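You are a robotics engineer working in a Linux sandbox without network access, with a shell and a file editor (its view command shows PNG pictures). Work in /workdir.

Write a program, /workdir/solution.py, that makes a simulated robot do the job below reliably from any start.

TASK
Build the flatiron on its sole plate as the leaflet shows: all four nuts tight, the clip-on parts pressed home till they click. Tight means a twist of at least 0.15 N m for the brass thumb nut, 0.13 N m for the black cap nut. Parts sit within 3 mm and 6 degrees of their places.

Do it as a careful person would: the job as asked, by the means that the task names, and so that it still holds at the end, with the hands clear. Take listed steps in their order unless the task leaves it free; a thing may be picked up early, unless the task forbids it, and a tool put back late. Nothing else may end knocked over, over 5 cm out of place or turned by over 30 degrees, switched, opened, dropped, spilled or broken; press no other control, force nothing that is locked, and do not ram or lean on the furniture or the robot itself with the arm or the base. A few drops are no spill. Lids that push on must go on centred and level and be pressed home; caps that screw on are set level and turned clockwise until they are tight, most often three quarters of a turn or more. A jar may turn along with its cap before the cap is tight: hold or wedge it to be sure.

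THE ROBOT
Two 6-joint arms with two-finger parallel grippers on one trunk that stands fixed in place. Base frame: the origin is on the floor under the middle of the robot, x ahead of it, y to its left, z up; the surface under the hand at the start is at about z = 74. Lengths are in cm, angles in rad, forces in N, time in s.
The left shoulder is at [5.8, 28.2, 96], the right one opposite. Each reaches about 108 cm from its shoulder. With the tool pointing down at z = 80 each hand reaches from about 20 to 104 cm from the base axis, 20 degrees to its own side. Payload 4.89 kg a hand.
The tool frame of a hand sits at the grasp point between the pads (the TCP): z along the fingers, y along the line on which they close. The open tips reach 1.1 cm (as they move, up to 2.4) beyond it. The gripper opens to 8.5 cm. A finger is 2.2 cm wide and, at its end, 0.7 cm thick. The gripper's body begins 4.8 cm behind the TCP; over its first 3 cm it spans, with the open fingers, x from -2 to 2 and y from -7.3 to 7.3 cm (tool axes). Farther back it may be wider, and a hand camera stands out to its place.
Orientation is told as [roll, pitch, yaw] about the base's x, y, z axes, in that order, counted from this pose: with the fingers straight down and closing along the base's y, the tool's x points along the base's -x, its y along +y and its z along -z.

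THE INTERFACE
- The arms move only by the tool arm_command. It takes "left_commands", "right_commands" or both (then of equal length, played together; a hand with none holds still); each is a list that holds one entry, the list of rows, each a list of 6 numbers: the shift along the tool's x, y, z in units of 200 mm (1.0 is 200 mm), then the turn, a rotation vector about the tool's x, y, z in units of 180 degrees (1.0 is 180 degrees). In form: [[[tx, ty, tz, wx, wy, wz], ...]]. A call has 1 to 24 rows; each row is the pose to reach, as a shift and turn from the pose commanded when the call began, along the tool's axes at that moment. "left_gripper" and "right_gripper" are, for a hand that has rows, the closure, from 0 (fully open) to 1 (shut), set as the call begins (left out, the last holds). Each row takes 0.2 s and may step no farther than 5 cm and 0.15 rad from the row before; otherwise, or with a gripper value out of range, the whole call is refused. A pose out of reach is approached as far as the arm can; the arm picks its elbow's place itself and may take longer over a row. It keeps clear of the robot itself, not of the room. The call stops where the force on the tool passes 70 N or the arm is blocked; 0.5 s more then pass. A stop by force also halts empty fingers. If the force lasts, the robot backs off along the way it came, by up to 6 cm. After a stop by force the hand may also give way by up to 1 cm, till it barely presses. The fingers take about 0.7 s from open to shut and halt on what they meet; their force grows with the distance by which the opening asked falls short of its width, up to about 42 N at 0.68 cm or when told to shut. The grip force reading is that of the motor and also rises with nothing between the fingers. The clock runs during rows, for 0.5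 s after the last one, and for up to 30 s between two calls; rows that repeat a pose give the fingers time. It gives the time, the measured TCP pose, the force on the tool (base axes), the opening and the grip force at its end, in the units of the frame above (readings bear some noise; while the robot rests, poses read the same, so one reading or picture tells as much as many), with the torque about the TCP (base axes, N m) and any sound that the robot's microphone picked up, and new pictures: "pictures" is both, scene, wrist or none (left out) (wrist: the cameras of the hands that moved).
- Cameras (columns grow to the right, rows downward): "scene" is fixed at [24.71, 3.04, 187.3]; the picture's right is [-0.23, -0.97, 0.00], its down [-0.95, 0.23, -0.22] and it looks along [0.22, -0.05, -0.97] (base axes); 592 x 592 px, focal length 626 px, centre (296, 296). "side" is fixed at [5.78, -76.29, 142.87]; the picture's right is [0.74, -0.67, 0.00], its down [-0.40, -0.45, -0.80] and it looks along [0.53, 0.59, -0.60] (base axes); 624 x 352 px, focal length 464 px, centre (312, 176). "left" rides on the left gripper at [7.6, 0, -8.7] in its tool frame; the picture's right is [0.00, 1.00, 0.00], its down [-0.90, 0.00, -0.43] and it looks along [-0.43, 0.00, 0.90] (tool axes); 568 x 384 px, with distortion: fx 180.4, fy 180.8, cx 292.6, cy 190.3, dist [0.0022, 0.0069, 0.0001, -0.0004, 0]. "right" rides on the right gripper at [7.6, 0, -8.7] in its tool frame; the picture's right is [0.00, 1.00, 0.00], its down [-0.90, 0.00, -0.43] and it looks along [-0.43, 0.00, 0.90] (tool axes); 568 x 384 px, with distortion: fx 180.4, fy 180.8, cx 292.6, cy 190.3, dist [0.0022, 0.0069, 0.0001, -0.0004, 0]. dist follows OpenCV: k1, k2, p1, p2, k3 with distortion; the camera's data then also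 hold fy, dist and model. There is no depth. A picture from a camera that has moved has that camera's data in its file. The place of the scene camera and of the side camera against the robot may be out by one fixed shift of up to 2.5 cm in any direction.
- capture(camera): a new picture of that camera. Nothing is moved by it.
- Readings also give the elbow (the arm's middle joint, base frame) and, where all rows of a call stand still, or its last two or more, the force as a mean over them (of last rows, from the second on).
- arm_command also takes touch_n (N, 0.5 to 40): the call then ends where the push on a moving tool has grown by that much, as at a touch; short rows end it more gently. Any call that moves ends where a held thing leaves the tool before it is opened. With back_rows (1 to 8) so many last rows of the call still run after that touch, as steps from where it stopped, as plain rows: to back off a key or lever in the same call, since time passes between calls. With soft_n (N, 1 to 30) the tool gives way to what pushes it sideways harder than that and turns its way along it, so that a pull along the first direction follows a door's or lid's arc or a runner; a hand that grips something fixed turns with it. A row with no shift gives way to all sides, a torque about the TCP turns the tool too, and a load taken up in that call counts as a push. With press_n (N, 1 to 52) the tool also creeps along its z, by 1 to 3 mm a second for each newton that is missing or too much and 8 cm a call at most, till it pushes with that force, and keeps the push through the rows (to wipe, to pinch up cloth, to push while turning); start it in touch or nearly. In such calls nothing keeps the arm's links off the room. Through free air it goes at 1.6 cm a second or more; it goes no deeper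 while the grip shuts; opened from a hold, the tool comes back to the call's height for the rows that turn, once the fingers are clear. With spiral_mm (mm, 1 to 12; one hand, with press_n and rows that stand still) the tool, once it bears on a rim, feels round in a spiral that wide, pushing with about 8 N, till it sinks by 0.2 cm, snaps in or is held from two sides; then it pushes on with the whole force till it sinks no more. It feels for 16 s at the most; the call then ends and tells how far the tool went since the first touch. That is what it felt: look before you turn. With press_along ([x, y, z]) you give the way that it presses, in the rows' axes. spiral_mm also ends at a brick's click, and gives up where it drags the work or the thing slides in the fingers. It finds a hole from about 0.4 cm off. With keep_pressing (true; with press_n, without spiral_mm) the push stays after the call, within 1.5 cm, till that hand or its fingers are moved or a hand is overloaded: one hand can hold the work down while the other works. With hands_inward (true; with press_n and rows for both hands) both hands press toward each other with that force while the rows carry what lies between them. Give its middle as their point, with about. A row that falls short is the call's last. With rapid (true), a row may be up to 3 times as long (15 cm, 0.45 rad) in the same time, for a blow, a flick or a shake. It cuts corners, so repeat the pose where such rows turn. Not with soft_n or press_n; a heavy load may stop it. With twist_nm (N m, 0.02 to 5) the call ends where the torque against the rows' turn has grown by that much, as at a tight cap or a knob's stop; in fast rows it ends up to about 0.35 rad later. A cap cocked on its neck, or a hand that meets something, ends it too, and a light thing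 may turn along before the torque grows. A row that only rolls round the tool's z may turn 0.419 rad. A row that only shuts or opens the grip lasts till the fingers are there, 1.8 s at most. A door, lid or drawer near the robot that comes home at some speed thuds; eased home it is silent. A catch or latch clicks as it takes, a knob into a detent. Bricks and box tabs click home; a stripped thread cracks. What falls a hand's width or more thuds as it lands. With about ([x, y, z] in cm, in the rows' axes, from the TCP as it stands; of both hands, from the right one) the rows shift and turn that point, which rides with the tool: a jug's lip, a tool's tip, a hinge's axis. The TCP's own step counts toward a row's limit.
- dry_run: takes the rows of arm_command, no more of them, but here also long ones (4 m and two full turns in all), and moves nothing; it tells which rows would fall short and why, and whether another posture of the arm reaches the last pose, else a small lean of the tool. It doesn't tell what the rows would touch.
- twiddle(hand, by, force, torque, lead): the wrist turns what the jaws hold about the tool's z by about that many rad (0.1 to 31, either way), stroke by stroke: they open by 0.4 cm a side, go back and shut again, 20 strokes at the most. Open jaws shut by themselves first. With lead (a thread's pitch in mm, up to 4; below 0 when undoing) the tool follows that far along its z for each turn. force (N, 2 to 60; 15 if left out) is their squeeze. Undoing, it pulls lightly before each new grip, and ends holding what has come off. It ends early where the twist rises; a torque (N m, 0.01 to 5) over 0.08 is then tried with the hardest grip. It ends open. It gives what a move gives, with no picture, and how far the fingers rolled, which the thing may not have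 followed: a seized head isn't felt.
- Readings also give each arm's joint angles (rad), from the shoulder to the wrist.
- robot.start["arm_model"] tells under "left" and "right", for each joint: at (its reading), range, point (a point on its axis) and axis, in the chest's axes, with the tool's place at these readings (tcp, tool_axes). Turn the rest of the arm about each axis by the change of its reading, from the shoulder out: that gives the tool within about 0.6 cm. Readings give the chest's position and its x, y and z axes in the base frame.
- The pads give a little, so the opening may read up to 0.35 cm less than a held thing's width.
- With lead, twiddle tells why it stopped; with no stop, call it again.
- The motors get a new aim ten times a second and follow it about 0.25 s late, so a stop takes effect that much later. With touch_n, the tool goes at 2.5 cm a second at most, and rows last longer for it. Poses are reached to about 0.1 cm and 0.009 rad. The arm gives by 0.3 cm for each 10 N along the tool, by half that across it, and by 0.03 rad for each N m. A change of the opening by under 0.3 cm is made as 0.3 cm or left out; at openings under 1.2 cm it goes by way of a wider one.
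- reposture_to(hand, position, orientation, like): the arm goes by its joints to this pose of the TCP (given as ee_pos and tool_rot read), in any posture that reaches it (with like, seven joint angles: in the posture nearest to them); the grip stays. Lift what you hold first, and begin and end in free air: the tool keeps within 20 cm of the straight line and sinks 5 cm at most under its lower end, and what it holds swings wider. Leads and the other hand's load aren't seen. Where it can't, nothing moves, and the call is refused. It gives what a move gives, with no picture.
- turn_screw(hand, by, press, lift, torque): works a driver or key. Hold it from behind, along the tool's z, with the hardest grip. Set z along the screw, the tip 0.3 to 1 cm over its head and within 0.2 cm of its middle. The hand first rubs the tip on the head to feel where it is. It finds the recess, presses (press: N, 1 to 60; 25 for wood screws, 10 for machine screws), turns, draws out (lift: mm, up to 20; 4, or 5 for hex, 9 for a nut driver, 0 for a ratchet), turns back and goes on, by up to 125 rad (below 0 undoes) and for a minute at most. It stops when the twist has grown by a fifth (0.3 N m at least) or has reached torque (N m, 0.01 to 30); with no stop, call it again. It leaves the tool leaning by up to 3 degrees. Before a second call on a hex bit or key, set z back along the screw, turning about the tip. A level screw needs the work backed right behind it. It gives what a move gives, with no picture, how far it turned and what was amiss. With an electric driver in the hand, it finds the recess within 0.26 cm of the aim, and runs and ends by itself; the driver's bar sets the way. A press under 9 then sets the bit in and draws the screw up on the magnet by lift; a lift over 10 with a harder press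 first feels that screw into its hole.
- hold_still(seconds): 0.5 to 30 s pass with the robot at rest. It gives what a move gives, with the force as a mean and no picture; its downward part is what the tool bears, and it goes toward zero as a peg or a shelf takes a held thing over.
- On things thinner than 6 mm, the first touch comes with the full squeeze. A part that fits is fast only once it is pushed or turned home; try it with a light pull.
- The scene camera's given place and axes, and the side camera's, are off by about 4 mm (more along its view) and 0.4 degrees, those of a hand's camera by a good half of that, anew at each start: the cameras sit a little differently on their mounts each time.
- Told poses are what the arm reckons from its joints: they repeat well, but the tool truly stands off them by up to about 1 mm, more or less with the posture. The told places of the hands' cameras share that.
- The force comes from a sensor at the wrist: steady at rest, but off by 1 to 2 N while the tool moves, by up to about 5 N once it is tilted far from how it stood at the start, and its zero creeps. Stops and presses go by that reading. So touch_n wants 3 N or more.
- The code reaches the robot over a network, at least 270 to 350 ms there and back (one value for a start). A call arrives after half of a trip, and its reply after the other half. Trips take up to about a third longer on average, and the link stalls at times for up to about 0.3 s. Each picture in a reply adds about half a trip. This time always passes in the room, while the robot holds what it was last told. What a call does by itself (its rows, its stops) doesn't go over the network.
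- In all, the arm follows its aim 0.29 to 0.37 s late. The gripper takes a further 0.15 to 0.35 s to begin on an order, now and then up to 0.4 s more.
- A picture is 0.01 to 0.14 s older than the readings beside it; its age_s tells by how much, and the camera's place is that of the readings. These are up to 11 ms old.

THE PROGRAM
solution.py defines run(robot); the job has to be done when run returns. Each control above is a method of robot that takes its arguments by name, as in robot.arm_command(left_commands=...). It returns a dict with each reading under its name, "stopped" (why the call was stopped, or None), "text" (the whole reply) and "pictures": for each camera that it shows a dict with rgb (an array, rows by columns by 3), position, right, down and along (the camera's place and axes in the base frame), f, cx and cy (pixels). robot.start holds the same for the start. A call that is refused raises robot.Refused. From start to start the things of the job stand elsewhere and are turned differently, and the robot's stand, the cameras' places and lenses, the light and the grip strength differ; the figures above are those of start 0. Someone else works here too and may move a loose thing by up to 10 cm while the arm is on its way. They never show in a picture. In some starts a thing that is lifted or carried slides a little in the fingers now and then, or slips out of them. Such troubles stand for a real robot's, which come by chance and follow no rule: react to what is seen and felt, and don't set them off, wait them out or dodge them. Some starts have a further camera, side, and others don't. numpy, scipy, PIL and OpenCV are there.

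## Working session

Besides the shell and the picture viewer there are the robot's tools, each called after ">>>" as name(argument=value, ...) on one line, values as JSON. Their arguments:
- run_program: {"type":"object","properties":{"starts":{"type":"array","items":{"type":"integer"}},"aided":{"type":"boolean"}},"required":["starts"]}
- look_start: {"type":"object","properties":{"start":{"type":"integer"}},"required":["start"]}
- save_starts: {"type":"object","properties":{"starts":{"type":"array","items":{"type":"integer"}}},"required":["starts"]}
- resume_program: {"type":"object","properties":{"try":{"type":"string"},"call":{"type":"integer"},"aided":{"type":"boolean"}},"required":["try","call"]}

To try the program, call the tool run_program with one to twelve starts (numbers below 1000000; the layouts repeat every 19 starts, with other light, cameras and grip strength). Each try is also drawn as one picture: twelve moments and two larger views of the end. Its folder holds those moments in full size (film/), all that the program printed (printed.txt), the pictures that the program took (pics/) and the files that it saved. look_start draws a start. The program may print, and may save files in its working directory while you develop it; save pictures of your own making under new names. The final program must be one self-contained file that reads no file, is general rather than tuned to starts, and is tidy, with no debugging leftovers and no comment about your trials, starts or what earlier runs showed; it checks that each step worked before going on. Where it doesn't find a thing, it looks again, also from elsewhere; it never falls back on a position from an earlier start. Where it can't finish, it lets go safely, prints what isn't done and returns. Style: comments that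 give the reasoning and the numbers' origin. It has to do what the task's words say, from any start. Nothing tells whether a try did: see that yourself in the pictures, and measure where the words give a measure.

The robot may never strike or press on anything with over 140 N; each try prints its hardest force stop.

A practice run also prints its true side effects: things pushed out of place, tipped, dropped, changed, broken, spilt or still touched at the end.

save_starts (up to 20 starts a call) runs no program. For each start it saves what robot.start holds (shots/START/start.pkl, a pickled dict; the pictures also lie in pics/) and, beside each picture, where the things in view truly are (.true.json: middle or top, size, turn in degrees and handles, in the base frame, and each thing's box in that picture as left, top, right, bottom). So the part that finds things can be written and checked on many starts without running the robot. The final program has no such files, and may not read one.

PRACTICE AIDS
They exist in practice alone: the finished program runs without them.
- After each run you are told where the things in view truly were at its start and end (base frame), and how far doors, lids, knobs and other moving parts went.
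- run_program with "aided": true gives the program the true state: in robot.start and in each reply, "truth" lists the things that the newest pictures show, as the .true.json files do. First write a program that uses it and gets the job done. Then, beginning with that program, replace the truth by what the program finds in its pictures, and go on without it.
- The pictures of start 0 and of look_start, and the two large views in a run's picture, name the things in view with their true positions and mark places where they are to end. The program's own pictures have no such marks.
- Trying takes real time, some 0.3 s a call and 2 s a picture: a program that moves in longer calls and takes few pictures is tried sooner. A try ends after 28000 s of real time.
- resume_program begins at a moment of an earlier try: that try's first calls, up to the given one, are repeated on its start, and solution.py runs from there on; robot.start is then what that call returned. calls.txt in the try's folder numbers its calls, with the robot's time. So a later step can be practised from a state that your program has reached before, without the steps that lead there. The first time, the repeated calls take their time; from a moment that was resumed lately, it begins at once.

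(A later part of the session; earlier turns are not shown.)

```bash
cd /workdir; cat src/g_plan.py src/b_parts.py
```

```text
# ----------------------------------------------------------------------------
# Choosing how to hold a part and where to put it down
# ----------------------------------------------------------------------------

class Grasp:
    """The tool's pose in a part's frame. The tips reach by depth beyond the middle of the grip."""

    def __init__(self, grip, approach, side, depth, offset=0.0):
        self.grip, self.width = grip, grip.width
        across = side * grip.across
        self.T = pose(grip.middle, np.c_[np.cross(across, approach), across, approach])
        self.T = self.T @ pose((offset, 0, depth - tip(grip.width)))


class Hold:
    """The grasp that a hand has on what it holds."""

    def __init__(self, arm):
        self.width, self.T = round(arm.width, 1), inv(arm.held.T)


def fitting_grasps(kind):
    return [Grasp(grip, -EZ, side, grip.middle[2] - grip.tips)
            for grip in kind.grips if grip.tips is not None for side in (1, -1)]


class Station:
    """The hand on a part that has the pose T: how wide the fingers can open there, and what speaks against it."""

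    def __init__(self, arm, ground, T, grasp, backs=(0,), raised=0.0):
        self.T, self.grasp, self.tool = T, grasp, T @ grasp.T
        self.cost = np.inf
        poses = [shifted(self.tool @ pose(-back * EZ), raised * EZ) for back in backs]
        misses = sum((np.array(gap(self.tool, miss)) < (2.5, 0.5)).all() for miss in arm.misses)
        # Play between pad and part, and margin round the hand, from ample to tight.
        for cost, (play, margin) in enumerate(((0.7, 0.5), (0.55, 0.25), (0.35, 0.25), (0.3, 0))):
            self.opening = min(grasp.width + 2 * play, WIDEST)
            # The tips reach farthest once they are shut, and may then graze what the part lies on.
            checks = [(shifted(poses[0], 0.08 * EZ), grasp.width)] + [(P, self.opening) for P in poses]
            if all(ground.overlap(carry(P, gripper_cloud(width)), margin) < -0.04 for P, width in checks):
                self.joints = arm.chain.solve(self.tool)
                around = poses[-1], shifted(poses[-1], 10 * EZ)
                if self.joints is not None and all(arm.chain.solve(P, 0.06) is not None for P in around):
                    self.cost = cost + 6 * misses + 0.2 * np.abs(self.joints - arm.chain.home)[4:].sum()
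                return


def cheapest(options):
    best = min(options, key=lambda option: option.cost, default=None)
    return best if best and np.isfinite(best.cost) else None


def same_poses(thing):
    """The poses in which a part looks as it does; of one on its side, only those that keep its y level."""
    twins = thing.kind.twins if thing.T[2, 2] ** 2 > 0.5 else [np.eye(4), turned(z=PI)][:2 - thing.kind.spin % 2]
    return [thing.T @ twin for twin in twins]


def plan_pick(arm, ground, thing, grasp):
    """The hand comes in along its fingers, so that line has to be free as well."""
    return cheapest(Station(arm, ground, T, grasp, (0, 1.5, 3.5)) for T in same_poses(thing))


def plan_seat(arm, ground, kind, seat, grasp):
    """The fingers may end a little short: the part is let go 0.5 cm above its seat at the most."""
    return cheapest(Station(arm, ground, seat @ twin, grasp, raised=0.5) for twin in kind.twins)


class Plan:
    """Where an arm takes a part and where it brings it: to its seat, to a clear spot, or to the other hand,
    which then has a plan of its own."""

    def __init__(self, arm, pick, place, cost=0.0, to_seat=False):
        self.arm, self.pick, self.place, self.to_seat = arm, pick, place, to_seat
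        self.cost = cost + pick.cost + place.cost if pick and place else np.inf
        self.then = None


def plan_fit(arm, ground, thing, seat):
    """Takes a part that stands more or less upright straight to its seat."""
    if thing.T[2, 2] < 0.75:
        return None
    kind = thing.kind
    return cheapest(Plan(arm, plan_pick(arm, ground, thing, grasp), plan_seat(arm, ground, kind, seat, grasp),
                         0.0 if kind is DIAL else 1.5 * kind.grips.index(grasp.grip), to_seat=True)
                    for grasp in fitting_grasps(kind))


DEPTHS = (1.0, 0.7, 0.45, 0.25, 0.05, -0.15)


@functools.cache
def turning_grasps(kind, rest):
    """Grasps with which a part can be put down in its rest of that number, best first.

    The hand leans one way as it takes the part and the other way as it lets go. Each grasp comes with
    the part's pose above a floor at height 0. Where the fingers would meet the floor first, the part
    drops the last millimetres, or is let go leaning by less than half of what would topple it.
    """
    rest = kind.rests[rest]
    up = rest[2, :3]
    found = []
    for grip in kind.grips:
        if abs(grip.across @ up) > 0.2:
            continue
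        aside = np.cross(grip.across, up)
        for way, lean, short in itertools.product((1, -1), np.arange(0, 1.15, 0.09), (0, 0.12, 0.24, 0.36)):
            approach = -np.cos(lean) * up - way * np.sin(lean) * aside
            T = rest @ pose(turn=-way * short * grip.across)
            base = carry(rest, kind.shape.corners - kind.shape.centroid)
            foot = base[base[:, 2] < base[:, 2].min() + 0.05]
            if short > min(lean, 0.5 * np.arctan2(np.abs(foot @ (rest[:3, :3] @ aside)).max(), -foot[0, 2])):
                continue
            T = shifted(T, -carry(T, kind.shape.corners)[:, 2].min() * EZ)
            for side, depth, offset in itertools.product((1, -1), DEPTHS, np.arange(-3, 4) * 0.25):
                grasp = Grasp(grip, approach, side, depth, offset)
                drop = max(0.0, 0.12 - lowest_point(T @ grasp.T, grip.width))
                if drop < 0.35:
                    cost = 6 * short + 8 * drop + 3 * (1 - depth) ** 2 + 3 * (depth < 0) + 2 * offset ** 2 + 0.5 * lean
                    found.append((cost + 0.2 * norm(grip.middle - kind.shape.centroid), grasp, shifted(T, drop * EZ)))
    return sorted(found, key=lambda option: option[0])


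def lowest_point(tool, width):
    return min((shape.corners @ tool[2, :3]).min() for shape in (fingers(width), HAND)) + tool[2, 3]


def turning_picks(arm, ground, thing, rest):
    """The best few of the turning grasps that the part allows where it lies, each as a station and a pose."""
    kind, floor = thing.kind, ground.under(thing.cloud).min()
    found = []
    for cost, grasp, T in turning_grasps(kind, next(k for k, way in enumerate(kind.rests) if way is rest)):
        if found and cost > min(option[0] for option in found):
            break
        tools = (T @ grasp.T for T in same_poses(thing))
        if any(tool[2, 2] < -0.45 and lowest_point(tool, grasp.width) > floor + 0.12 for tool in tools):
            pick = plan_pick(arm, ground, thing, grasp)
            if pick:
                found.append((cost + 0.6 * pick.cost, pick, T))
    return [option[1:] for option in sorted(found, key=lambda option: option[0])[:4]]


def clear_spots(arm, ground, thing, T, grasp, joints, away=0.0):
    """Stations at clear spots on the board near the part, with room round them for either hand to work.

    With its fingers down, an arm works freely from 37 to 85 cm off its first axis.
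    """
    shape = thing.kind.shape
    spots = carry(ground.board, np.mgrid[-13:14:2, -39:40:2, 0:1].reshape(3, -1).T)
    spots = spots[(ground.under(spots, 3.0) < BOARD_TOP + 0.02) & (norm(spots - thing.centre, axis=1) > away)]
    for side in (1, -1):
        spots = spots[np.abs(norm(spots[:, :2] - arm.chain.points[0, :2] * (1, side), axis=1) - 61) < 24]
    # A leaning hand needs room, so spots away from the iron and the leaflet come first.
    crowding = np.maximum(ground.under(spots, 9.0) - SOLE_TOP - 3, 0)
    costs = norm(spots - thing.centre, axis=1) + 0.5 * norm(spots - ground.board[:3, 3], axis=1) + 2 * crowding
    options = []
    for spot in spots[np.argsort(costs)]:
        for yaw in np.arange(8) * PI / 4:
            there = pose(spot, (0, 0, yaw)) @ shifted(T, -carry(T, shape.centroid) * (1, 1, 0))
            points = carry(there, shape.cloud)
            if ground.under(points, 1.5).max() < BOARD_TOP + 0.02 and ground.under(points).min() > BOARD_TOP - 0.02:
                place = Station(arm, ground, there, grasp)
                if np.isfinite(place.cost):
                    place.cost += 0.15 * np.abs(place.joints - joints).sum() + 0.02 * norm(spot - thing.centre)
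                    options.append(place)
        if len(options) > 30:
            break
    return sorted(options, key=lambda place: place.cost)


def plan_turn(arm, ground, thing, rest, away, usable):
    """Takes a part and puts it down on the board in the given way, where it will be usable."""
    kind = thing.kind
    plans = (Plan(arm, pick, place) for pick, T in turning_picks(arm, ground, thing, rest)
             for place in clear_spots(arm, ground, thing, T, pick.grasp, pick.joints, away))
    return next((plan for plan in itertools.islice(plans, 30)
                 if usable(Thing(kind, ground.settle(kind.shape, levelled(kind, plan.place.T), tips=())))), None)


def plan_clear(arm, ground, thing, away, usable=bool):
    """Takes a part to a clear spot, lying in the way that needs the least turning."""
    kind = thing.kind
    for rest in sorted(kind.rests, key=lambda rest: -max((thing.T @ twin)[2, :3] @ rest[2, :3] for twin in kind.twins)):
        plan = rest is not UPSIDE_DOWN and plan_turn(arm, ground, thing, rest, away, usable)
        if plan:
            return plan
    return None


def plan_hand_over(giver, taker, ground, thing, seat):
    """The handle lies on its side and is too long to be turned between the fingers. So one hand takes it by one
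    end of its grip and leans it halfway over, and the other takes it from its top."""
    side = np.sign(thing.T[2, 1])
    top, flank = unit(np.array([0, -giver.sign, 1.0])), side * unit(np.array([0, giver.sign, 1.0]))
    grasps = [(Grasp(grip, -side * EY, way, depth), depth)
              for grip, way, depth in itertools.product(HANDLE.grips[2:], (1, -1), (0.9, 0.5))]
    for ahead, height in itertools.product((-3, 3), (92, 98)):
        meeting = pose((ground.board[0, 3] + ahead, 0, height), np.c_[np.cross(flank, top), flank, top]) @ pose(-5 * EZ)
        given = cheapest(Plan(giver, plan_pick(giver, ground, thing, grasp), Station(giver, ground, meeting, grasp),
                              -2 * depth) for grasp, depth in grasps)
        taken = given and cheapest(
            Plan(taker, Station(taker, ground, meeting, grasp, (0, 10)), plan_seat(taker, ground, HANDLE, seat, grasp),
                 to_seat=True)
            for grasp in fitting_grasps(HANDLE) if norm(grasp.grip.middle - given.pick.grasp.grip.middle) > 4.2)
        if taken:
            given.then = taken
            return given
    return None


def plan_unload(arm, ground):
    """A spot for what the hand holds, in the way to lie that leans the hand least, or else its old place.

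    The thin plates go back on their rails, as they are hard to take from a flat top.
    """
    kind, grasp = arm.held.kind, Hold(arm)
    if kind in (HEATER, INSULATOR):
        rails = [ground.board @ pose((x, 29.8, 0.93), (0, 0, -PI / 2)) for x in range(-10, 11, 2)]
        station = cheapest(Station(arm, ground, T, grasp) for T in rails
                           if ground.overlap(carry(T, kind.shape.cloud), 1.5) < 0.05)
        if station:
            return station
    lying = max((rest @ twin for rest in kind.rests for twin in kind.twins), key=lambda T: -(T @ grasp.T)[2, 2])
    lowest = min(carry(lying, kind.shape.corners)[:, 2].min(), lowest_point(lying @ grasp.T, grasp.width) - 0.12)
    thing = Thing(kind, arm.tool @ arm.held.T)
    return (cheapest(clear_spots(arm, ground, thing, shifted(lying, -lowest * EZ), grasp, arm.chain.home))
            or cheapest(Station(arm, ground, shifted(ground.board @ arm.origin, z * EZ), grasp) for z in (0, 0.4)))


def plan_next(arms, ground, thing, seat):
    """The best thing to do with a part: to fit it as it lies, to stand it up where it can then be taken, or to
    bring it to a clear spot from where one of those will work."""
    def first(plans):
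        return next(filter(None, plans), None)

    def fitting(thing):
        return first(plan_fit(arm, ground, thing, seat) for arm in arms)

    def standing(thing):
        if thing.kind is HANDLE:
            return first(plan_hand_over(*pair, ground, thing, seat) for pair in (arms, arms[::-1]))
        # An upright part that can't be fitted is in a bad place.
        return first(plan_turn(arm, ground, thing, UPRIGHT, 5 * (thing.T[2, 2] > 0.75), fitting) for arm in arms)

    def clearing(usable):
        return first(plan_clear(arm, ground, thing, 3, usable) for arm in arms)

    return (fitting(thing) or standing(thing) or clearing(lambda there: fitting(there) or standing(there))
            or clearing(bool))

# ----------------------------------------------------------------------------
# The kit. Sizes in cm, measured in close pictures of the hand cameras. Each part has its origin
# in its bottom face, with x toward the iron's nose and z up once it is assembled.
# ----------------------------------------------------------------------------

TABLE_TOP = 74.0
BOARD_TOP = 74.89
SOLE_TOP = 75.6
STUD = 4.4  # the studs stand this far before and behind the spindle, which is the iron's origin


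def hole(radius, z, x=0.0, y=0.0, facing=1, sign=-1):
    return ring(radius, z, x, y, 12), facing * EZ, sign


def plate(rear, bend, tip, half, thickness):
    return np.vstack([iron_outline(rear, bend, tip, half, z) for z in (0, thickness)])


def stud_holes(radius, z):
    return [hole(radius, z, x) for x in (-STUD, STUD)]


# Ways to lie on a level surface.
UPRIGHT = np.eye(4)
UPSIDE_DOWN = turned(x=PI)
X_UP = turned(y=-PI / 2)
Y_UP = turned(x=PI / 2)
Y_DOWN = turned(x=-PI / 2)


class Grip:
    """Two opposite faces to pinch: the point midway, the axis across them and their distance.

    tips is the height of the finger tips on the part while it is fitted from above, chosen to clear
    what is round its seat; a grip without it serves only to turn the part over or set it aside.
    """

    def __init__(self, middle, across, width, tips=None):
        self.middle, self.across, self.width, self.tips = np.array(middle, float), across, width, tips


class Kind:
    """One kind of part.

    paints: the colour's name for each piece of the shape (the last one holds for the rest)
    rests:  the ways in which it may lie
    spin:   how often it looks the same in a turn about its z (0 for a round part)
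    """

    def __init__(self, name, shape, paints, grips=(), rests=(UPRIGHT,), spin=1):
        self.name, self.shape, self.paints, self.grips, self.rests, self.spin = name, shape, paints, grips, rests, spin
        self.large = shape.radius > 5
        self.two_faced = any(rest is UPSIDE_DOWN for rest in rests)
        self.twins = [turned(z=a) for a in np.linspace(0, 2 * PI, spin or 12, endpoint=False)]


# The steel sides of the sole mirror the board, so only its top face serves for fitting.
SOLE = Kind('sole plate', Shape([plate(-8.7, -4.0, 11.3, 5.0, -0.02)]), ['steel'])
# The plates are held where their sides are still parallel, just behind their centre of gravity.
HEATER = Kind(
    'heating element', Shape([plate(-7.6, -2.1, 7.6, 3, 0.4)], stud_holes(0.43, 0.4)), ['copper'],
    [Grip((x, 0, 0.2), EY, 6, tips) for tips in (-0.4, 0) for x in (-2.4, -4.5)])
INSULATOR = Kind('insulating plate', HEATER.shape, ['cream'], HEATER.grips)
PRESSURE_PLATE = Kind(
    'pressure plate',
    Shape([plate(-7.6, -2.1, 7.6, 3, 0.6), box((-3.57, -0.43), (-2.87, -1.43), (0.5, 1.2))], stud_holes(0.43, 0.6)),
    ['iron'], [Grip((x, 0, 0.3), EY, 6, tips) for x in (-2.4, -4.5) for tips in (0.03, 0.18)])
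# The pockets on the pressure plate have walls of 0.6 cm, so the fingers stay above that.
BRASS_NUT = Kind(
    'brass nut', Shape([lathe([(1.08, 0), (1.08, 1.1)])], [hole(0.42, 1.1), hole(0.42, 0, facing=-1)]), ['brass'],
    [Grip((0, 0, 0.55), EY, 2.16, 0.35), Grip((0, 0, 0.55), EZ, 1.1)], (UPRIGHT, UPSIDE_DOWN, X_UP), spin=0)
TERMINAL = Kind(
    'terminal block',
    Shape([box((-0.53, 0.53), (-1.69, 1.69), (0, 1.38))], [hole(0.3, 1.4, y=y) for y in (-1, 1)]), ['china'],
    [Grip((0, 0, 0.7), EY, 3.4, 0.72), Grip((0, 0, 0.7), EX, 1.1), Grip((0, 0, 0.7), EZ, 1.4)],
    (X_UP, UPRIGHT, UPSIDE_DOWN), spin=2)
# The fuse lies along its x, about its origin.
FUSE = Kind(
    'fuse', Shape([carry(X_UP, lathe([(0.36, -1.28), (0.44, -1.2), (0.44, 1.2), (0.36, 1.28)]))]), ['green'],
    [Grip((0, 0, 0), EY, 0.88, -0.2)], spin=2)
THERMOSTAT = Kind(
    'thermostat',
    Shape([box((-1.275, 1.275), (-0.86, 0.86), (0, 1.36)), lathe([(0.275, 1.3), (0.275, 3.8)], sides=12)]),
    ['blue', 'brass'], [Grip((0, 0, 0.68), EX, 2.55, 0.72), Grip((0, 0, 0.68), EY, 1.72)], (Y_UP, X_UP, UPRIGHT),
    spin=2)
# The cover fits between the open fingers only near its top and from its middle on. Farther ahead its sides
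# form a wedge that a hard grip squeezes out.
COVER = Kind(
    'cover',
    Shape([np.vstack([iron_outline(-8.6, -3.54, 11.0, 4.82, 0), iron_outline(-8.4, -3.65, 10.18, 4.21, 3.5)])],
          stud_holes(0.28, 3.5) + [hole(0.43, 3.5)]), ['steel'], [Grip((0.6, 0, 2.9), EY, 8.2, 2.62)])
DECK = Kind(
    'deck',
    Shape([plate(-8, -0.15, 9.4, 3, 0.7)],
          stud_holes(0.28, 0.7) + [hole(0.43, 0.7), hole(0.28, 0.7, -7), hole(0.28, 0.7, 6.8)]), ['cream'],
    [Grip((x, 0, 0.35), EY, 6, tips) for x in (-1.0, -3.0) for tips in (0.05, 0.2)])
CAP_NUT = Kind(
    'cap nut', Shape([lathe([(0.92, 0), (0.92, 1.15), (0.8, 1.42), (0.5, 1.58)])], [hole(0.26, 0, facing=-1)]),
    ['black'], [Grip((0, 0, 0.65), EY, 1.84, 0.3)], (UPRIGHT, UPSIDE_DOWN, X_UP), spin=0)
# Ten white dots grow clockwise from the dial's x axis; the leaflet has the smallest toward the nose.
DIAL = Kind(
    'dial',
    Shape([lathe([(1.96, 0), (1.96, 1.3)])],
          [hole(0.1 + k / 60, 1.37, 1.24 * np.cos(0.56 * k), -1.24 * np.sin(0.56 * k), sign=1) for k in range(10)]),
    ['dotted'], [Grip((0, 0, 0.65), turned(z=k * PI / 6)[:3, 1], 3.92, 0.3) for k in range(6)],
    (UPRIGHT, UPSIDE_DOWN, X_UP))
HANDLE = Kind(
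    'handle',
    Shape([box((-4.68, 4.89), (-1.34, 1.34), (4.18, 5.98), 0.39),  # grip
           box((-7.68, 7.55), (-1.17, 1.17), (4.0, 5.45), 0.24),  # bar
           box((-7.7, -6.2), (-1.38, 1.38), (0, 4.55), 0.15),  # legs
           box((6.1, 7.5), (-0.97, 0.97), (0, 5), 0.15),
           box((-9.3, -7.5), (-1.18, 1.18), (0, 0.75)),  # foot, and its tab for the heel rest
           box((-8.81, -8.33), (-0.65, 0.65), (0.5, 1.96))]
          + [lathe([(0.28, 5), (0.28, 6.18)], x, sides=12) for x in (-6.63, 6.52)]  # pegs above and below
          + [lathe([(0.29, -0.6), (0.29, 0.5)], x, sides=12) for x in (-7, 6.8)], creases=False),
    ['orange', 'cream'],
    [Grip((x, 0, 5.1), EY, 2.75, 4.1) for x in (-0.9, 1.4)] + [Grip((x, 0, 4.98), EZ, 1.97) for x in (-3.4, 3.6)],
    (Y_UP, Y_DOWN, UPRIGHT))
LAMP = Kind(
    'lamp', Shape([lathe([(0.66, 0), (0.66, 1.0), (0.55, 1.26), (0.25, 1.4)])], [hole(0.32, 0, facing=-1)]), ['red'],
    [Grip((0, 0, 0.6), EY, 1.32, 0.22)], (UPRIGHT, X_UP, UPSIDE_DOWN), spin=0)
HEEL_REST = Kind(
    'heel rest',
    Shape([np.vstack([box((-0.67, 0.67), (-2.68, 2.68), (0, 1)), box((-0.68, 0.68), (-2.67, 2.67), (1, 3.57), 0.16)])],
          [(np.array([[x, y, 0] for x, y in ((-0.3, -0.75), (0.3, -0.75), (0.3, 0.75), (-0.3, 0.75))]), -EZ, -1)]),
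    ['black'], [Grip((0, 0, 1.8), EY, 5.4, 1.0), Grip((0, 0, 1.8), EX, 1.4), Grip((0, 0, 1.8), EZ, 3.6)],
    (X_UP, UPRIGHT, UPSIDE_DOWN), spin=2)
# The cord guard lies on its cone, which is 0.13 rad steep.
CORD_GUARD = Kind(
    'cord guard', Shape([lathe([(0.8, 0), (0.8, 1.29), (0.5, 3.6)])], [hole(0.32, 0, facing=-1)]), ['slate'],
    [Grip((0, 0, 0.85), EY, 1.6, 0.25), Grip((0, 0, 1.8), EZ, 3.6)],
    (turned(y=-PI / 2 - 0.13), UPRIGHT, UPSIDE_DOWN), spin=0)

# The board, with its origin in the middle of its top face and its long side along y. On it are two
# rails for the plates, two for the deck, a cradle for the fuse, two sockets for the handle, two
# small pegs and the six posts that keep the sole plate in place.
BOARD = Kind('board', Shape([box((-17, 17), (-43, 43), (-0.02, 0))]), ['wood'])
POSTS = [lathe([(0.65, 0), (0.65, 0.7)], x, y, 12)
         for x, y in ((7.2, 6.45), (4.05, 10.1), (-0.95, 10.1), (-4.15, 6.45), (4.9, -6.1), (-1.8, -6.05))]
SOCKETS = [lathe([(0.9, 0), (0.9, 0.75)], -11.5, y, 12) for y in (-22.25, -36.1)]
FITTINGS = Shape(
    [box((-14.3, 13.5), (y - 0.45, y + 0.45), (0, 0.93)) for y in (26.05, 36.15)]
    + [box((-4.2, -0.2), (y - 0.45, y + 0.45), (0, 0.93)) for y in (-22.2, -33.2)]
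    + [box((-11.2, -9.8), (2.3, 3.6), (0, 0.85)), box((12.25, 12.75), (-14.7, -13.4), (0, 1.2))]
    + [lathe([(0.25, 0), (0.25, 0.8)], 12.5, -8.55, 6)] + SOCKETS + POSTS)
# The red posts look like the lamp, the sockets like brass nuts, and the white label like the terminal block.
DECOYS = {LAMP: Shape(POSTS), BRASS_NUT: Shape(SOCKETS), TERMINAL: Shape([box((-17, -15.5), (-8, 8), (0, 0.05))])}
# The table ends 4 cm short of the board; its edge and the floor beyond are left out of a first search.
BEYOND = Shape([box((-60, -20.6), (-70, 70), (-0.9, -0.85))])
SOLE_ON_BOARD = pose((1.45, 0.85, SOLE_TOP - BOARD_TOP), (0, 0, -PI / 2))
STUDS = Kind('studs', Shape([lathe([(0.23, 0), (0.23, 5.2)], x, sides=8) for x in (-STUD, STUD)]), ['steel'])
SPINDLE = Kind('spindle', Shape([lathe([(0.275, 0), (0.275, 0.95)], sides=12)]), ['brass'])  # as far as it shows

# The leaflet is an A3 sheet that leans back by 27 degrees; its origin is in the middle of its foot.
LEAFLET = Kind('leaflet', Shape(
    [np.array([(x, y, z) for x, z in ((0, 0), (13.5, 26.5), (15, 0)) for y in (-21.5, 21.5)])]), ['china'])
```

```bash
cd /workdir; cat dev.py build.py; cat mock.py; cat mk.sh; cat head.txt
```

```text
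"""dev: load src/*.py into one namespace, with logging helpers"""
import os; os.environ['OMP_NUM_THREADS']=os.environ['OPENBLAS_NUM_THREADS']='1'
import glob,pickle,sys,time,json,copyreg,traceback
for _f in sorted(glob.glob('/workdir/src/*.py')):
    exec(compile(open(_f).read(),_f,'exec'),globals())
cv2.setNumThreads(1)
np.set_printoptions(precision=3,suppress=True,linewidth=200)
KINDS={k.name:k for k in list(globals().values()) if isinstance(k,Kind)}
def _kind(n): return KINDS[n]
copyreg.pickle(Kind,lambda k:(_kind,(k.name,)))
class Proxy:
    """counts calls, logs them to log.txt"""
    now=None
    def __init__(s,robot): s._r=robot; s.n=0; s.t=0; s.start=robot.start; s.Refused=robot.Refused; Proxy.now=s; s.last=robot.start; s.f=open('log.txt','a',buffering=1)
    def __getattr__(s,name):
        def f(**k):
            r=getattr(s._r,name)(**k); s.n+=1; s.t=r.get('t',s.t); s.last=r
            opts={a:b for a,b in k.items() if not a.endswith('commands') and a not in('rapid','pictures')}
            extra=[l for l in r['text'].split('\n') if not l.startswith(('left_','right_','chest','t:')) and 'joints allow' not in l and 'picture' not in l.lower() and l.strip()]
            if opts or extra or name!='arm_command':
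                h='left' if 'left_commands' in k or k.get('hand')=='left' else 'right'
                s.f.write(f"      [{s.n} {s.t:.0f}s] {name} {opts} -> {r.get(h+'_ee_pos')} w={r.get(h+'_gripper_width')} F={r.get(h+'_wrist_force')} M={r.get(h+'_torque')} {' | '.join(extra)}\n")
            return r
        return f
def log(*a):
    p=Proxy.now; t=' '.join(f'{x:.3f}' if isinstance(x,float) else str(x) for x in a)
    if p: p.f.write(f'[{p.n} {p.t:.0f}s] {t}\n')
    else: print(t)
def _pack(v): return dict(rgb=cv2.imencode('.png',v.rgb.astype(np.uint8))[1],f=v.focal[0],fy=v.focal[1],cx=v.centre[0]+.5,cy=v.centre[1]+.5,dist=v.lens,camera=v.camera,tool=v.tool,w=round(2*v.screens[0][0].pieces[0][:,1].min(),1))
def _unpack(p):
    v=View(dict(p,rgb=cv2.imdecode(p['rgb'],1)),p['camera'],[(fingers(p['w']),p['tool'])]); v.tool=p['tool']; return v
def keep(tag,views,*rest):
    if Proxy.now: pickle.dump(([_pack(v) for v in views],rest),open(f'k{Proxy.now.n:04}_{tag}.pkl'.replace(' ','_'),'wb'))
def kept(f):
    v,rest=pickle.load(open(f,'rb')); return ([_unpack(p) for p in v],*rest)
def overlay(K,T,v,n=300,half=None,gam=.7,dots=True,more=()):
    S=K.shape; c=v.project(carry(T,S.middle))
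    h=half or max(12,np.abs(v.project(carry(T,S.corners))-c).max()*1.25); h=min(h,250); s=n/2/h
    A=np.array([[s,0,n/2-s*c[0]],[0,s,n/2-s*c[1]]]); im=cv2.warpAffine(v.rgb[...,::-1].copy(),A,(n,n),flags=cv2.INTER_CUBIC); im=(255*(np.clip(im,0,255)/255.)**gam).astype(np.uint8)
    if dots:
      for (k,t),col in zip([(K,T),*more],[(255,255,0)]+[(255,0,255)]*9):
        for q in v.project(Edges(k,t,[v],2).points)@A[:,:2].T+A[:,2]: cv2.circle(im,(int(q[0]*16),int(q[1]*16)),12,col,-1,cv2.LINE_AA,4)
    return im
def sheet(ims,cols,out='/workdir/v/a.png'):
    ims=list(ims)+[ims[0]*0]*(-len(ims)%cols); cv2.imwrite(out,np.vstack([np.hstack(ims[i:i+cols]) for i in range(0,len(ims),cols)]))
def guarded(f):
    def run(robot):
        try: f(Proxy(robot))
        except Exception: log('CRASH',traceback.format_exc()); print('crash')
    return run
def checkpoint(job,tag,*rest):
    p=Proxy.now; arms=job.bench.arms; saved=[(a.robot,a.reply) for a in arms]
    for a in arms: a.robot=None; a.reply={k:v for k,v in a.reply.items() if k not in('pictures','truth')}
    pickle.dump((job,*rest),open(f'c{p.n:04}_{tag}.pkl'.replace(' ','_'),'wb'))
    for a,(r,q) in zip(arms,saved): a.robot=r; a.reply=q
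def restore(robot,run,n):
    job,*rest=pickle.load(open(glob.glob(f'/workdir/runs/{run}/c{n:04}_*.pkl')[0],'rb')); robot.n=n
    for a in job.bench.arms:
        a.robot=robot
        a.chain.highest[2:4]=np.minimum(a.chain.highest[2:4],(2.76,4.65)); a.clicked=False; a.parking=pose((40,66*a.sign,106))@DOWN; a.held_width=a.width
    for old,new in zip(job.steps,leaflet_steps()): keepers={k:v for k,v in old.__dict__.items() if k in('done','brought')}; old.__dict__.update(new.__dict__); old.__dict__.update(keepers)
    return (job,*rest)
def _grip(n,i): return KINDS[n].grips[i]
copyreg.pickle(Grip,lambda g:next((_grip,(k.name,k.grips.index(g))) for k in KINDS.values() if g in k.grips))
def _soft(f):
    def g(*a,**k):
        try: return f(*a,**k)
        except Trouble: raise
        except Exception as e:
            if not Proxy.now or type(e).__name__ not in('ValueError','IndexError','LinAlgError','AttributeError','TypeError','KeyError','StopIteration','error','ZeroDivisionError','QhullError','UnboundLocalError','NameError'): raise
            log('CRASH',traceback.format_exc()); raise Trouble('crash')
    return g
Job.do=_soft(Job.do); Job.start_over=_soft(Job.start_over)
import glob,sys,shutil,os
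if sys.argv[1:2]==['dev']:
    body=sys.argv[2] if len(sys.argv)>2 else 'Job(robot).run()'
    open('/workdir/solution.py','w').write("import sys; sys.path.insert(0,'/workdir')\nfrom dev import *\n@guarded\ndef run(robot):\n    "+body.replace('; ','\n    ')+"\n")
else:
    t=open('/workdir/head.txt').read()+''.join(l for f in sorted(glob.glob('/workdir/src/*.py')) for l in open(f) if '#DEV' not in l)
    t+='\n\ndef run(robot):\n    Job(robot).run()\n'
    out=sys.argv[1] if sys.argv[1:] else '/workdir/solution.py'
    open(out,'w').write(t); compile(t,out,'exec')
    print(len(t.split('\n')),'lines; long:',[i+1 for i,l in enumerate(t.split('\n')) if len(l)>120])
"""kinematic mock: python mock.py k... (k<19 real layout; k>=19: layout k%19 with 5 random parts thrown elsewhere)"""
import dev
from dev import *
from data import KN; KN={**KN,**KINDS}
CL=pickle.load(open('cl.pkl','rb')); START=pickle.load(open('shots/0/start.pkl','rb'))
def layout(k,rng):
    L=k%19; items=[c for c in CL if c[0]==L and c[2] is not None]
    tr=json.load(open(glob.glob(f'shots/{L}/**/*scene.true.json',recursive=True)[0])); tr=tr if isinstance(tr,list) else tr['things']
    f=[x for x in tr if x['name']=='thermal fuse'][0]['centre']; B=pose((f[0]+10.5,f[1]-2.95,BOARD_TOP))
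    if k>=38: B=shifted(B,(rng.uniform(-2,5),rng.uniform(-6,6),0))
    by=B[:3,3]-(f[0]+10.5,f[1]-2.95,BOARD_TOP)
    th=[Thing(KN[c[1]],shifted(spun(KN[c[1]],c[2]),by),.9) for c in items]
    fixed=[Thing(SOLE,B@SOLE_ON_BOARD),Thing(STUDS,B@SOLE_ON_BOARD),Thing(LEAFLET,shifted(B,(22,4,-.9)))]
    def throw(kind,rest,others):
        for _ in range(999):
            T=shifted(B,(rng.uniform(-19,18),rng.uniform(-35,35),0))@turned(z=rng.uniform(-PI,PI))@rest@pose(-kind.shape.middle)
            t=Thing(kind,Ground(B).settle(kind.shape,T),.9)
            if min(t.distance(o) for o in others+fixed)>.4 and Ground(B,others+fixed).under(t.cloud,.3).max()<76: return t
    for kind in dict.fromkeys(s.kind for s in leaflet_steps()):
        while sum(t.kind is kind for t in th)<sum(s.kind is kind for s in leaflet_steps()): th.append(throw(kind,kind.rests[0],th))
    for t in th:
        if t.kind in(FUSE,HEATER,INSULATOR,DECK):
            c=[x for x in tr if KN[x['name']] is t.kind][0]['centre']; t.T=pose(by+c,(0,0,-PI/2))@pose(-t.kind.shape.middle); continue
        if t.kind is DIAL and t.T[2,2]<0: t.T=about_middle(DIAL,t.T,UPSIDE_DOWN)
        lv=levelled(t.kind,t.T)
        if gap(lv,t.T)[1]<.07: t.T=lv
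        if t.cloud[:,2].min()<75.3 and not(t.kind is HANDLE and t.T[2,2]>.9): t.T=shifted(t.T,Ground(B).overlap(carry(t.T,t.kind.shape.points))*EZ*(1 if gap(lv,t.T)[1]<.07 else .5))
    if k>=19:
        for i in rng.choice(len(th),5,replace=False):
            kind=th[i].kind; th[i]=throw(kind,kind.rests[rng.integers(len(kind.rests))],th[:i]+th[i+1:])
    return B,fixed[2],th
class Fake:
    class Refused(Exception): pass
    def __init__(s):
        s.start=START; s.r={k:v for k,v in START.items()}; s.t=0; s.n=0; s.ch={h:Chain(START['arm_model'][h],START['chest position']) for h in('left','right')}
        s.T={h:pose(START[h+'_ee_pos'])@DOWN for h in s.ch}; s.bad=[]
    def arm_command(s,**k):
        h='left' if 'left_commands' in k else 'right'; rows=k[h+'_commands'][0]; assert 1<=len(rows)<=24,len(rows)
        T0=P=s.T[h]; m=3 if k.get('rapid') else 1
        for i,r in enumerate(rows):
            T=T0@pose(np.array(r[:3])*20,np.array(r[3:])*PI); d,a=gap(P,T); P=T
            if d>5*m or a>.15*m: raise s.Refused(f'row {d} {a}')
            if (i%3==0 or d>2) and d>.01 and not reach(s.ch[h],T): s.bad.append((h,T[:3,3].round(1),s.where()))
        s.T[h]=T; s.t+=.2*len(rows)+1.1; s.n+=1
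        s.r.update({h+'_ee_pos':T[:3,3],h+'_tool_rot':Rotation.from_matrix((T@DOWN)[:3,:3]).as_euler('xyz'),'stopped':None,'heard':'snap' if 'press_n' in k else None})
        if h+'_gripper' in k: s.r[h+'_gripper_width']=8.5*(1-k[h+'_gripper'])
        q=s.ch[h].solve(T,-.1)
        if q is not None: s.r[h+'_joint angles']=np.insert(q,2,0)
        return dict(s.r)
    def where(s): return '/'.join(f.name for f in traceback.extract_stack() if f.filename.endswith(('f_bench.py','h_hands.py','i_task.py')) and f.name not in('run','do','fetch'))
    def twiddle(s,**k): s.t+=90; return dict(s.r,stopped='torque asked')
def reach(ch,goal):
    j=ch.home.copy()
    for _ in range(40):
        T,axes,points=ch.forward(j); miss=np.r_[goal[:3,3]-T[:3,3],30*np.cross(T[:3,2],goal[:3,2])]
        if norm(miss)<.05: return ((j>ch.lowest)&(j<ch.highest))[:5].all()
        J=np.c_[np.cross(axes,T[:3,3]-points),30*(axes-np.outer(axes@T[:3,2],T[:3,2]))].T[:,:5]; st=np.linalg.solve(J.T@J+np.eye(5),J.T@miss); j[:5]+=st/max(1,np.abs(st).max()/.4)
    return False
class V:
    def __init__(s,*a): s.screens=[]
    def behind(s,x): return s
def go(k,verbose=False):
    rng=np.random.default_rng(k); B,L,th=layout(k,rng); r=Fake(); out=[]
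    dev.View=V; dev.fit=lambda kind,T,*a,**kw:T; dev.agreement=lambda *a:.9; dev.Charts=lambda kind,*a:kind; dev.identify=lambda c,p,kn,g:Thing(c,g,.9)
    dev.find_board=lambda v:B; dev.find_leaflet=lambda *a:L.T; dev.calibrate=lambda *a:None; dev.keep=dev.checkpoint=lambda *a:None
    def find_all(kinds,*a): return list(th) if j.bench.surveys<2 else list(j.bench.loose)
    dev.find_all=find_all
    def lg(*a):
        if a[0]=='plan': out.append(f"{cur[0]}:{a[1][0]}-{a[2][:3]}"+(f"({a[3]:.1f})" if a[3]>2 else ''))
        elif a[0].startswith('TROUBLE'): out.append(f'!!{a[1]}')
    dev.log=lg; dev.print=lambda *a:None
    def close_on(arm,w): r.r[arm.side+'_gripper_width']=arm.width=arm.held_width=w; return True
    Arm.close_on=close_on
    def put(bench,arm,st):
        PUT(bench,arm,st); t=bench.loose[-1]; t.T=Ground(B).settle(t.kind.shape,levelled(t.kind,t.T),tips=())
    dev.put_down=put; cur=['']
    def take(self,step,thing): cur[0]=thing.kind.name[:4]; return TAKE(self,step,thing)
    Job.take=take
    def aside(bench,thing): ok=ASIDE(bench,thing); out.append(f'aside[{thing.kind.name} {ok}]'); return ok
    dev.set_aside=aside
    j=Job(r); j.ATTEMPTS=2; t0=time.time(); j.run()
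    short=[o for o in out if not o.endswith('-fit')]
    print(k,'OK' if all(s.done for s in j.steps) else 'FAILED',f'{r.t:.0f}s cpu {time.time()-t0:.0f}',' '.join(out if verbose else short),flush=True)
    for w in dict.fromkeys(b[2] for b in r.bad): print('   short:',w,[b[:2] for b in r.bad if b[2]==w][:2],flush=True)
    return j
PUT=dev.put_down; TAKE=Job.take; ASIDE=dev.set_aside
if __name__=='__main__':
    for k in sys.argv[1:]:
        try: go(int(k))
        except Exception: print(k,"CRASH",traceback.format_exc()[-700:]); break
#!/bin/bash
# mk.sh list: run the mock on two cores
a=(); b=(); i=0; for k in "$@"; do if ((i++%2)); then b+=($k); else a+=($k); fi; done
timeout 570 python mock.py "${a[@]}" > /tmp/m1.txt 2>&1 & timeout 570 python mock.py "${b[@]}" > /tmp/m2.txt 2>&1; wait; cat /tmp/m1.txt /tmp/m2.txt | sed -E 's/array//g' | cut -c1-${W:-300}
"""Builds the flatiron on its sole plate, in the order of the leaflet.

The hand cameras find the board and the parts: by colour and silhouette first, then by fitting each
part's shape to the edges in close views. Parts that lie on their side are stood up, and each one is
looked at again in the fingers, lowered by touch and then pressed till it clicks or turned till it is
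tight. Whenever a check fails, the hands are emptied and the bench is surveyed afresh.
"""
```

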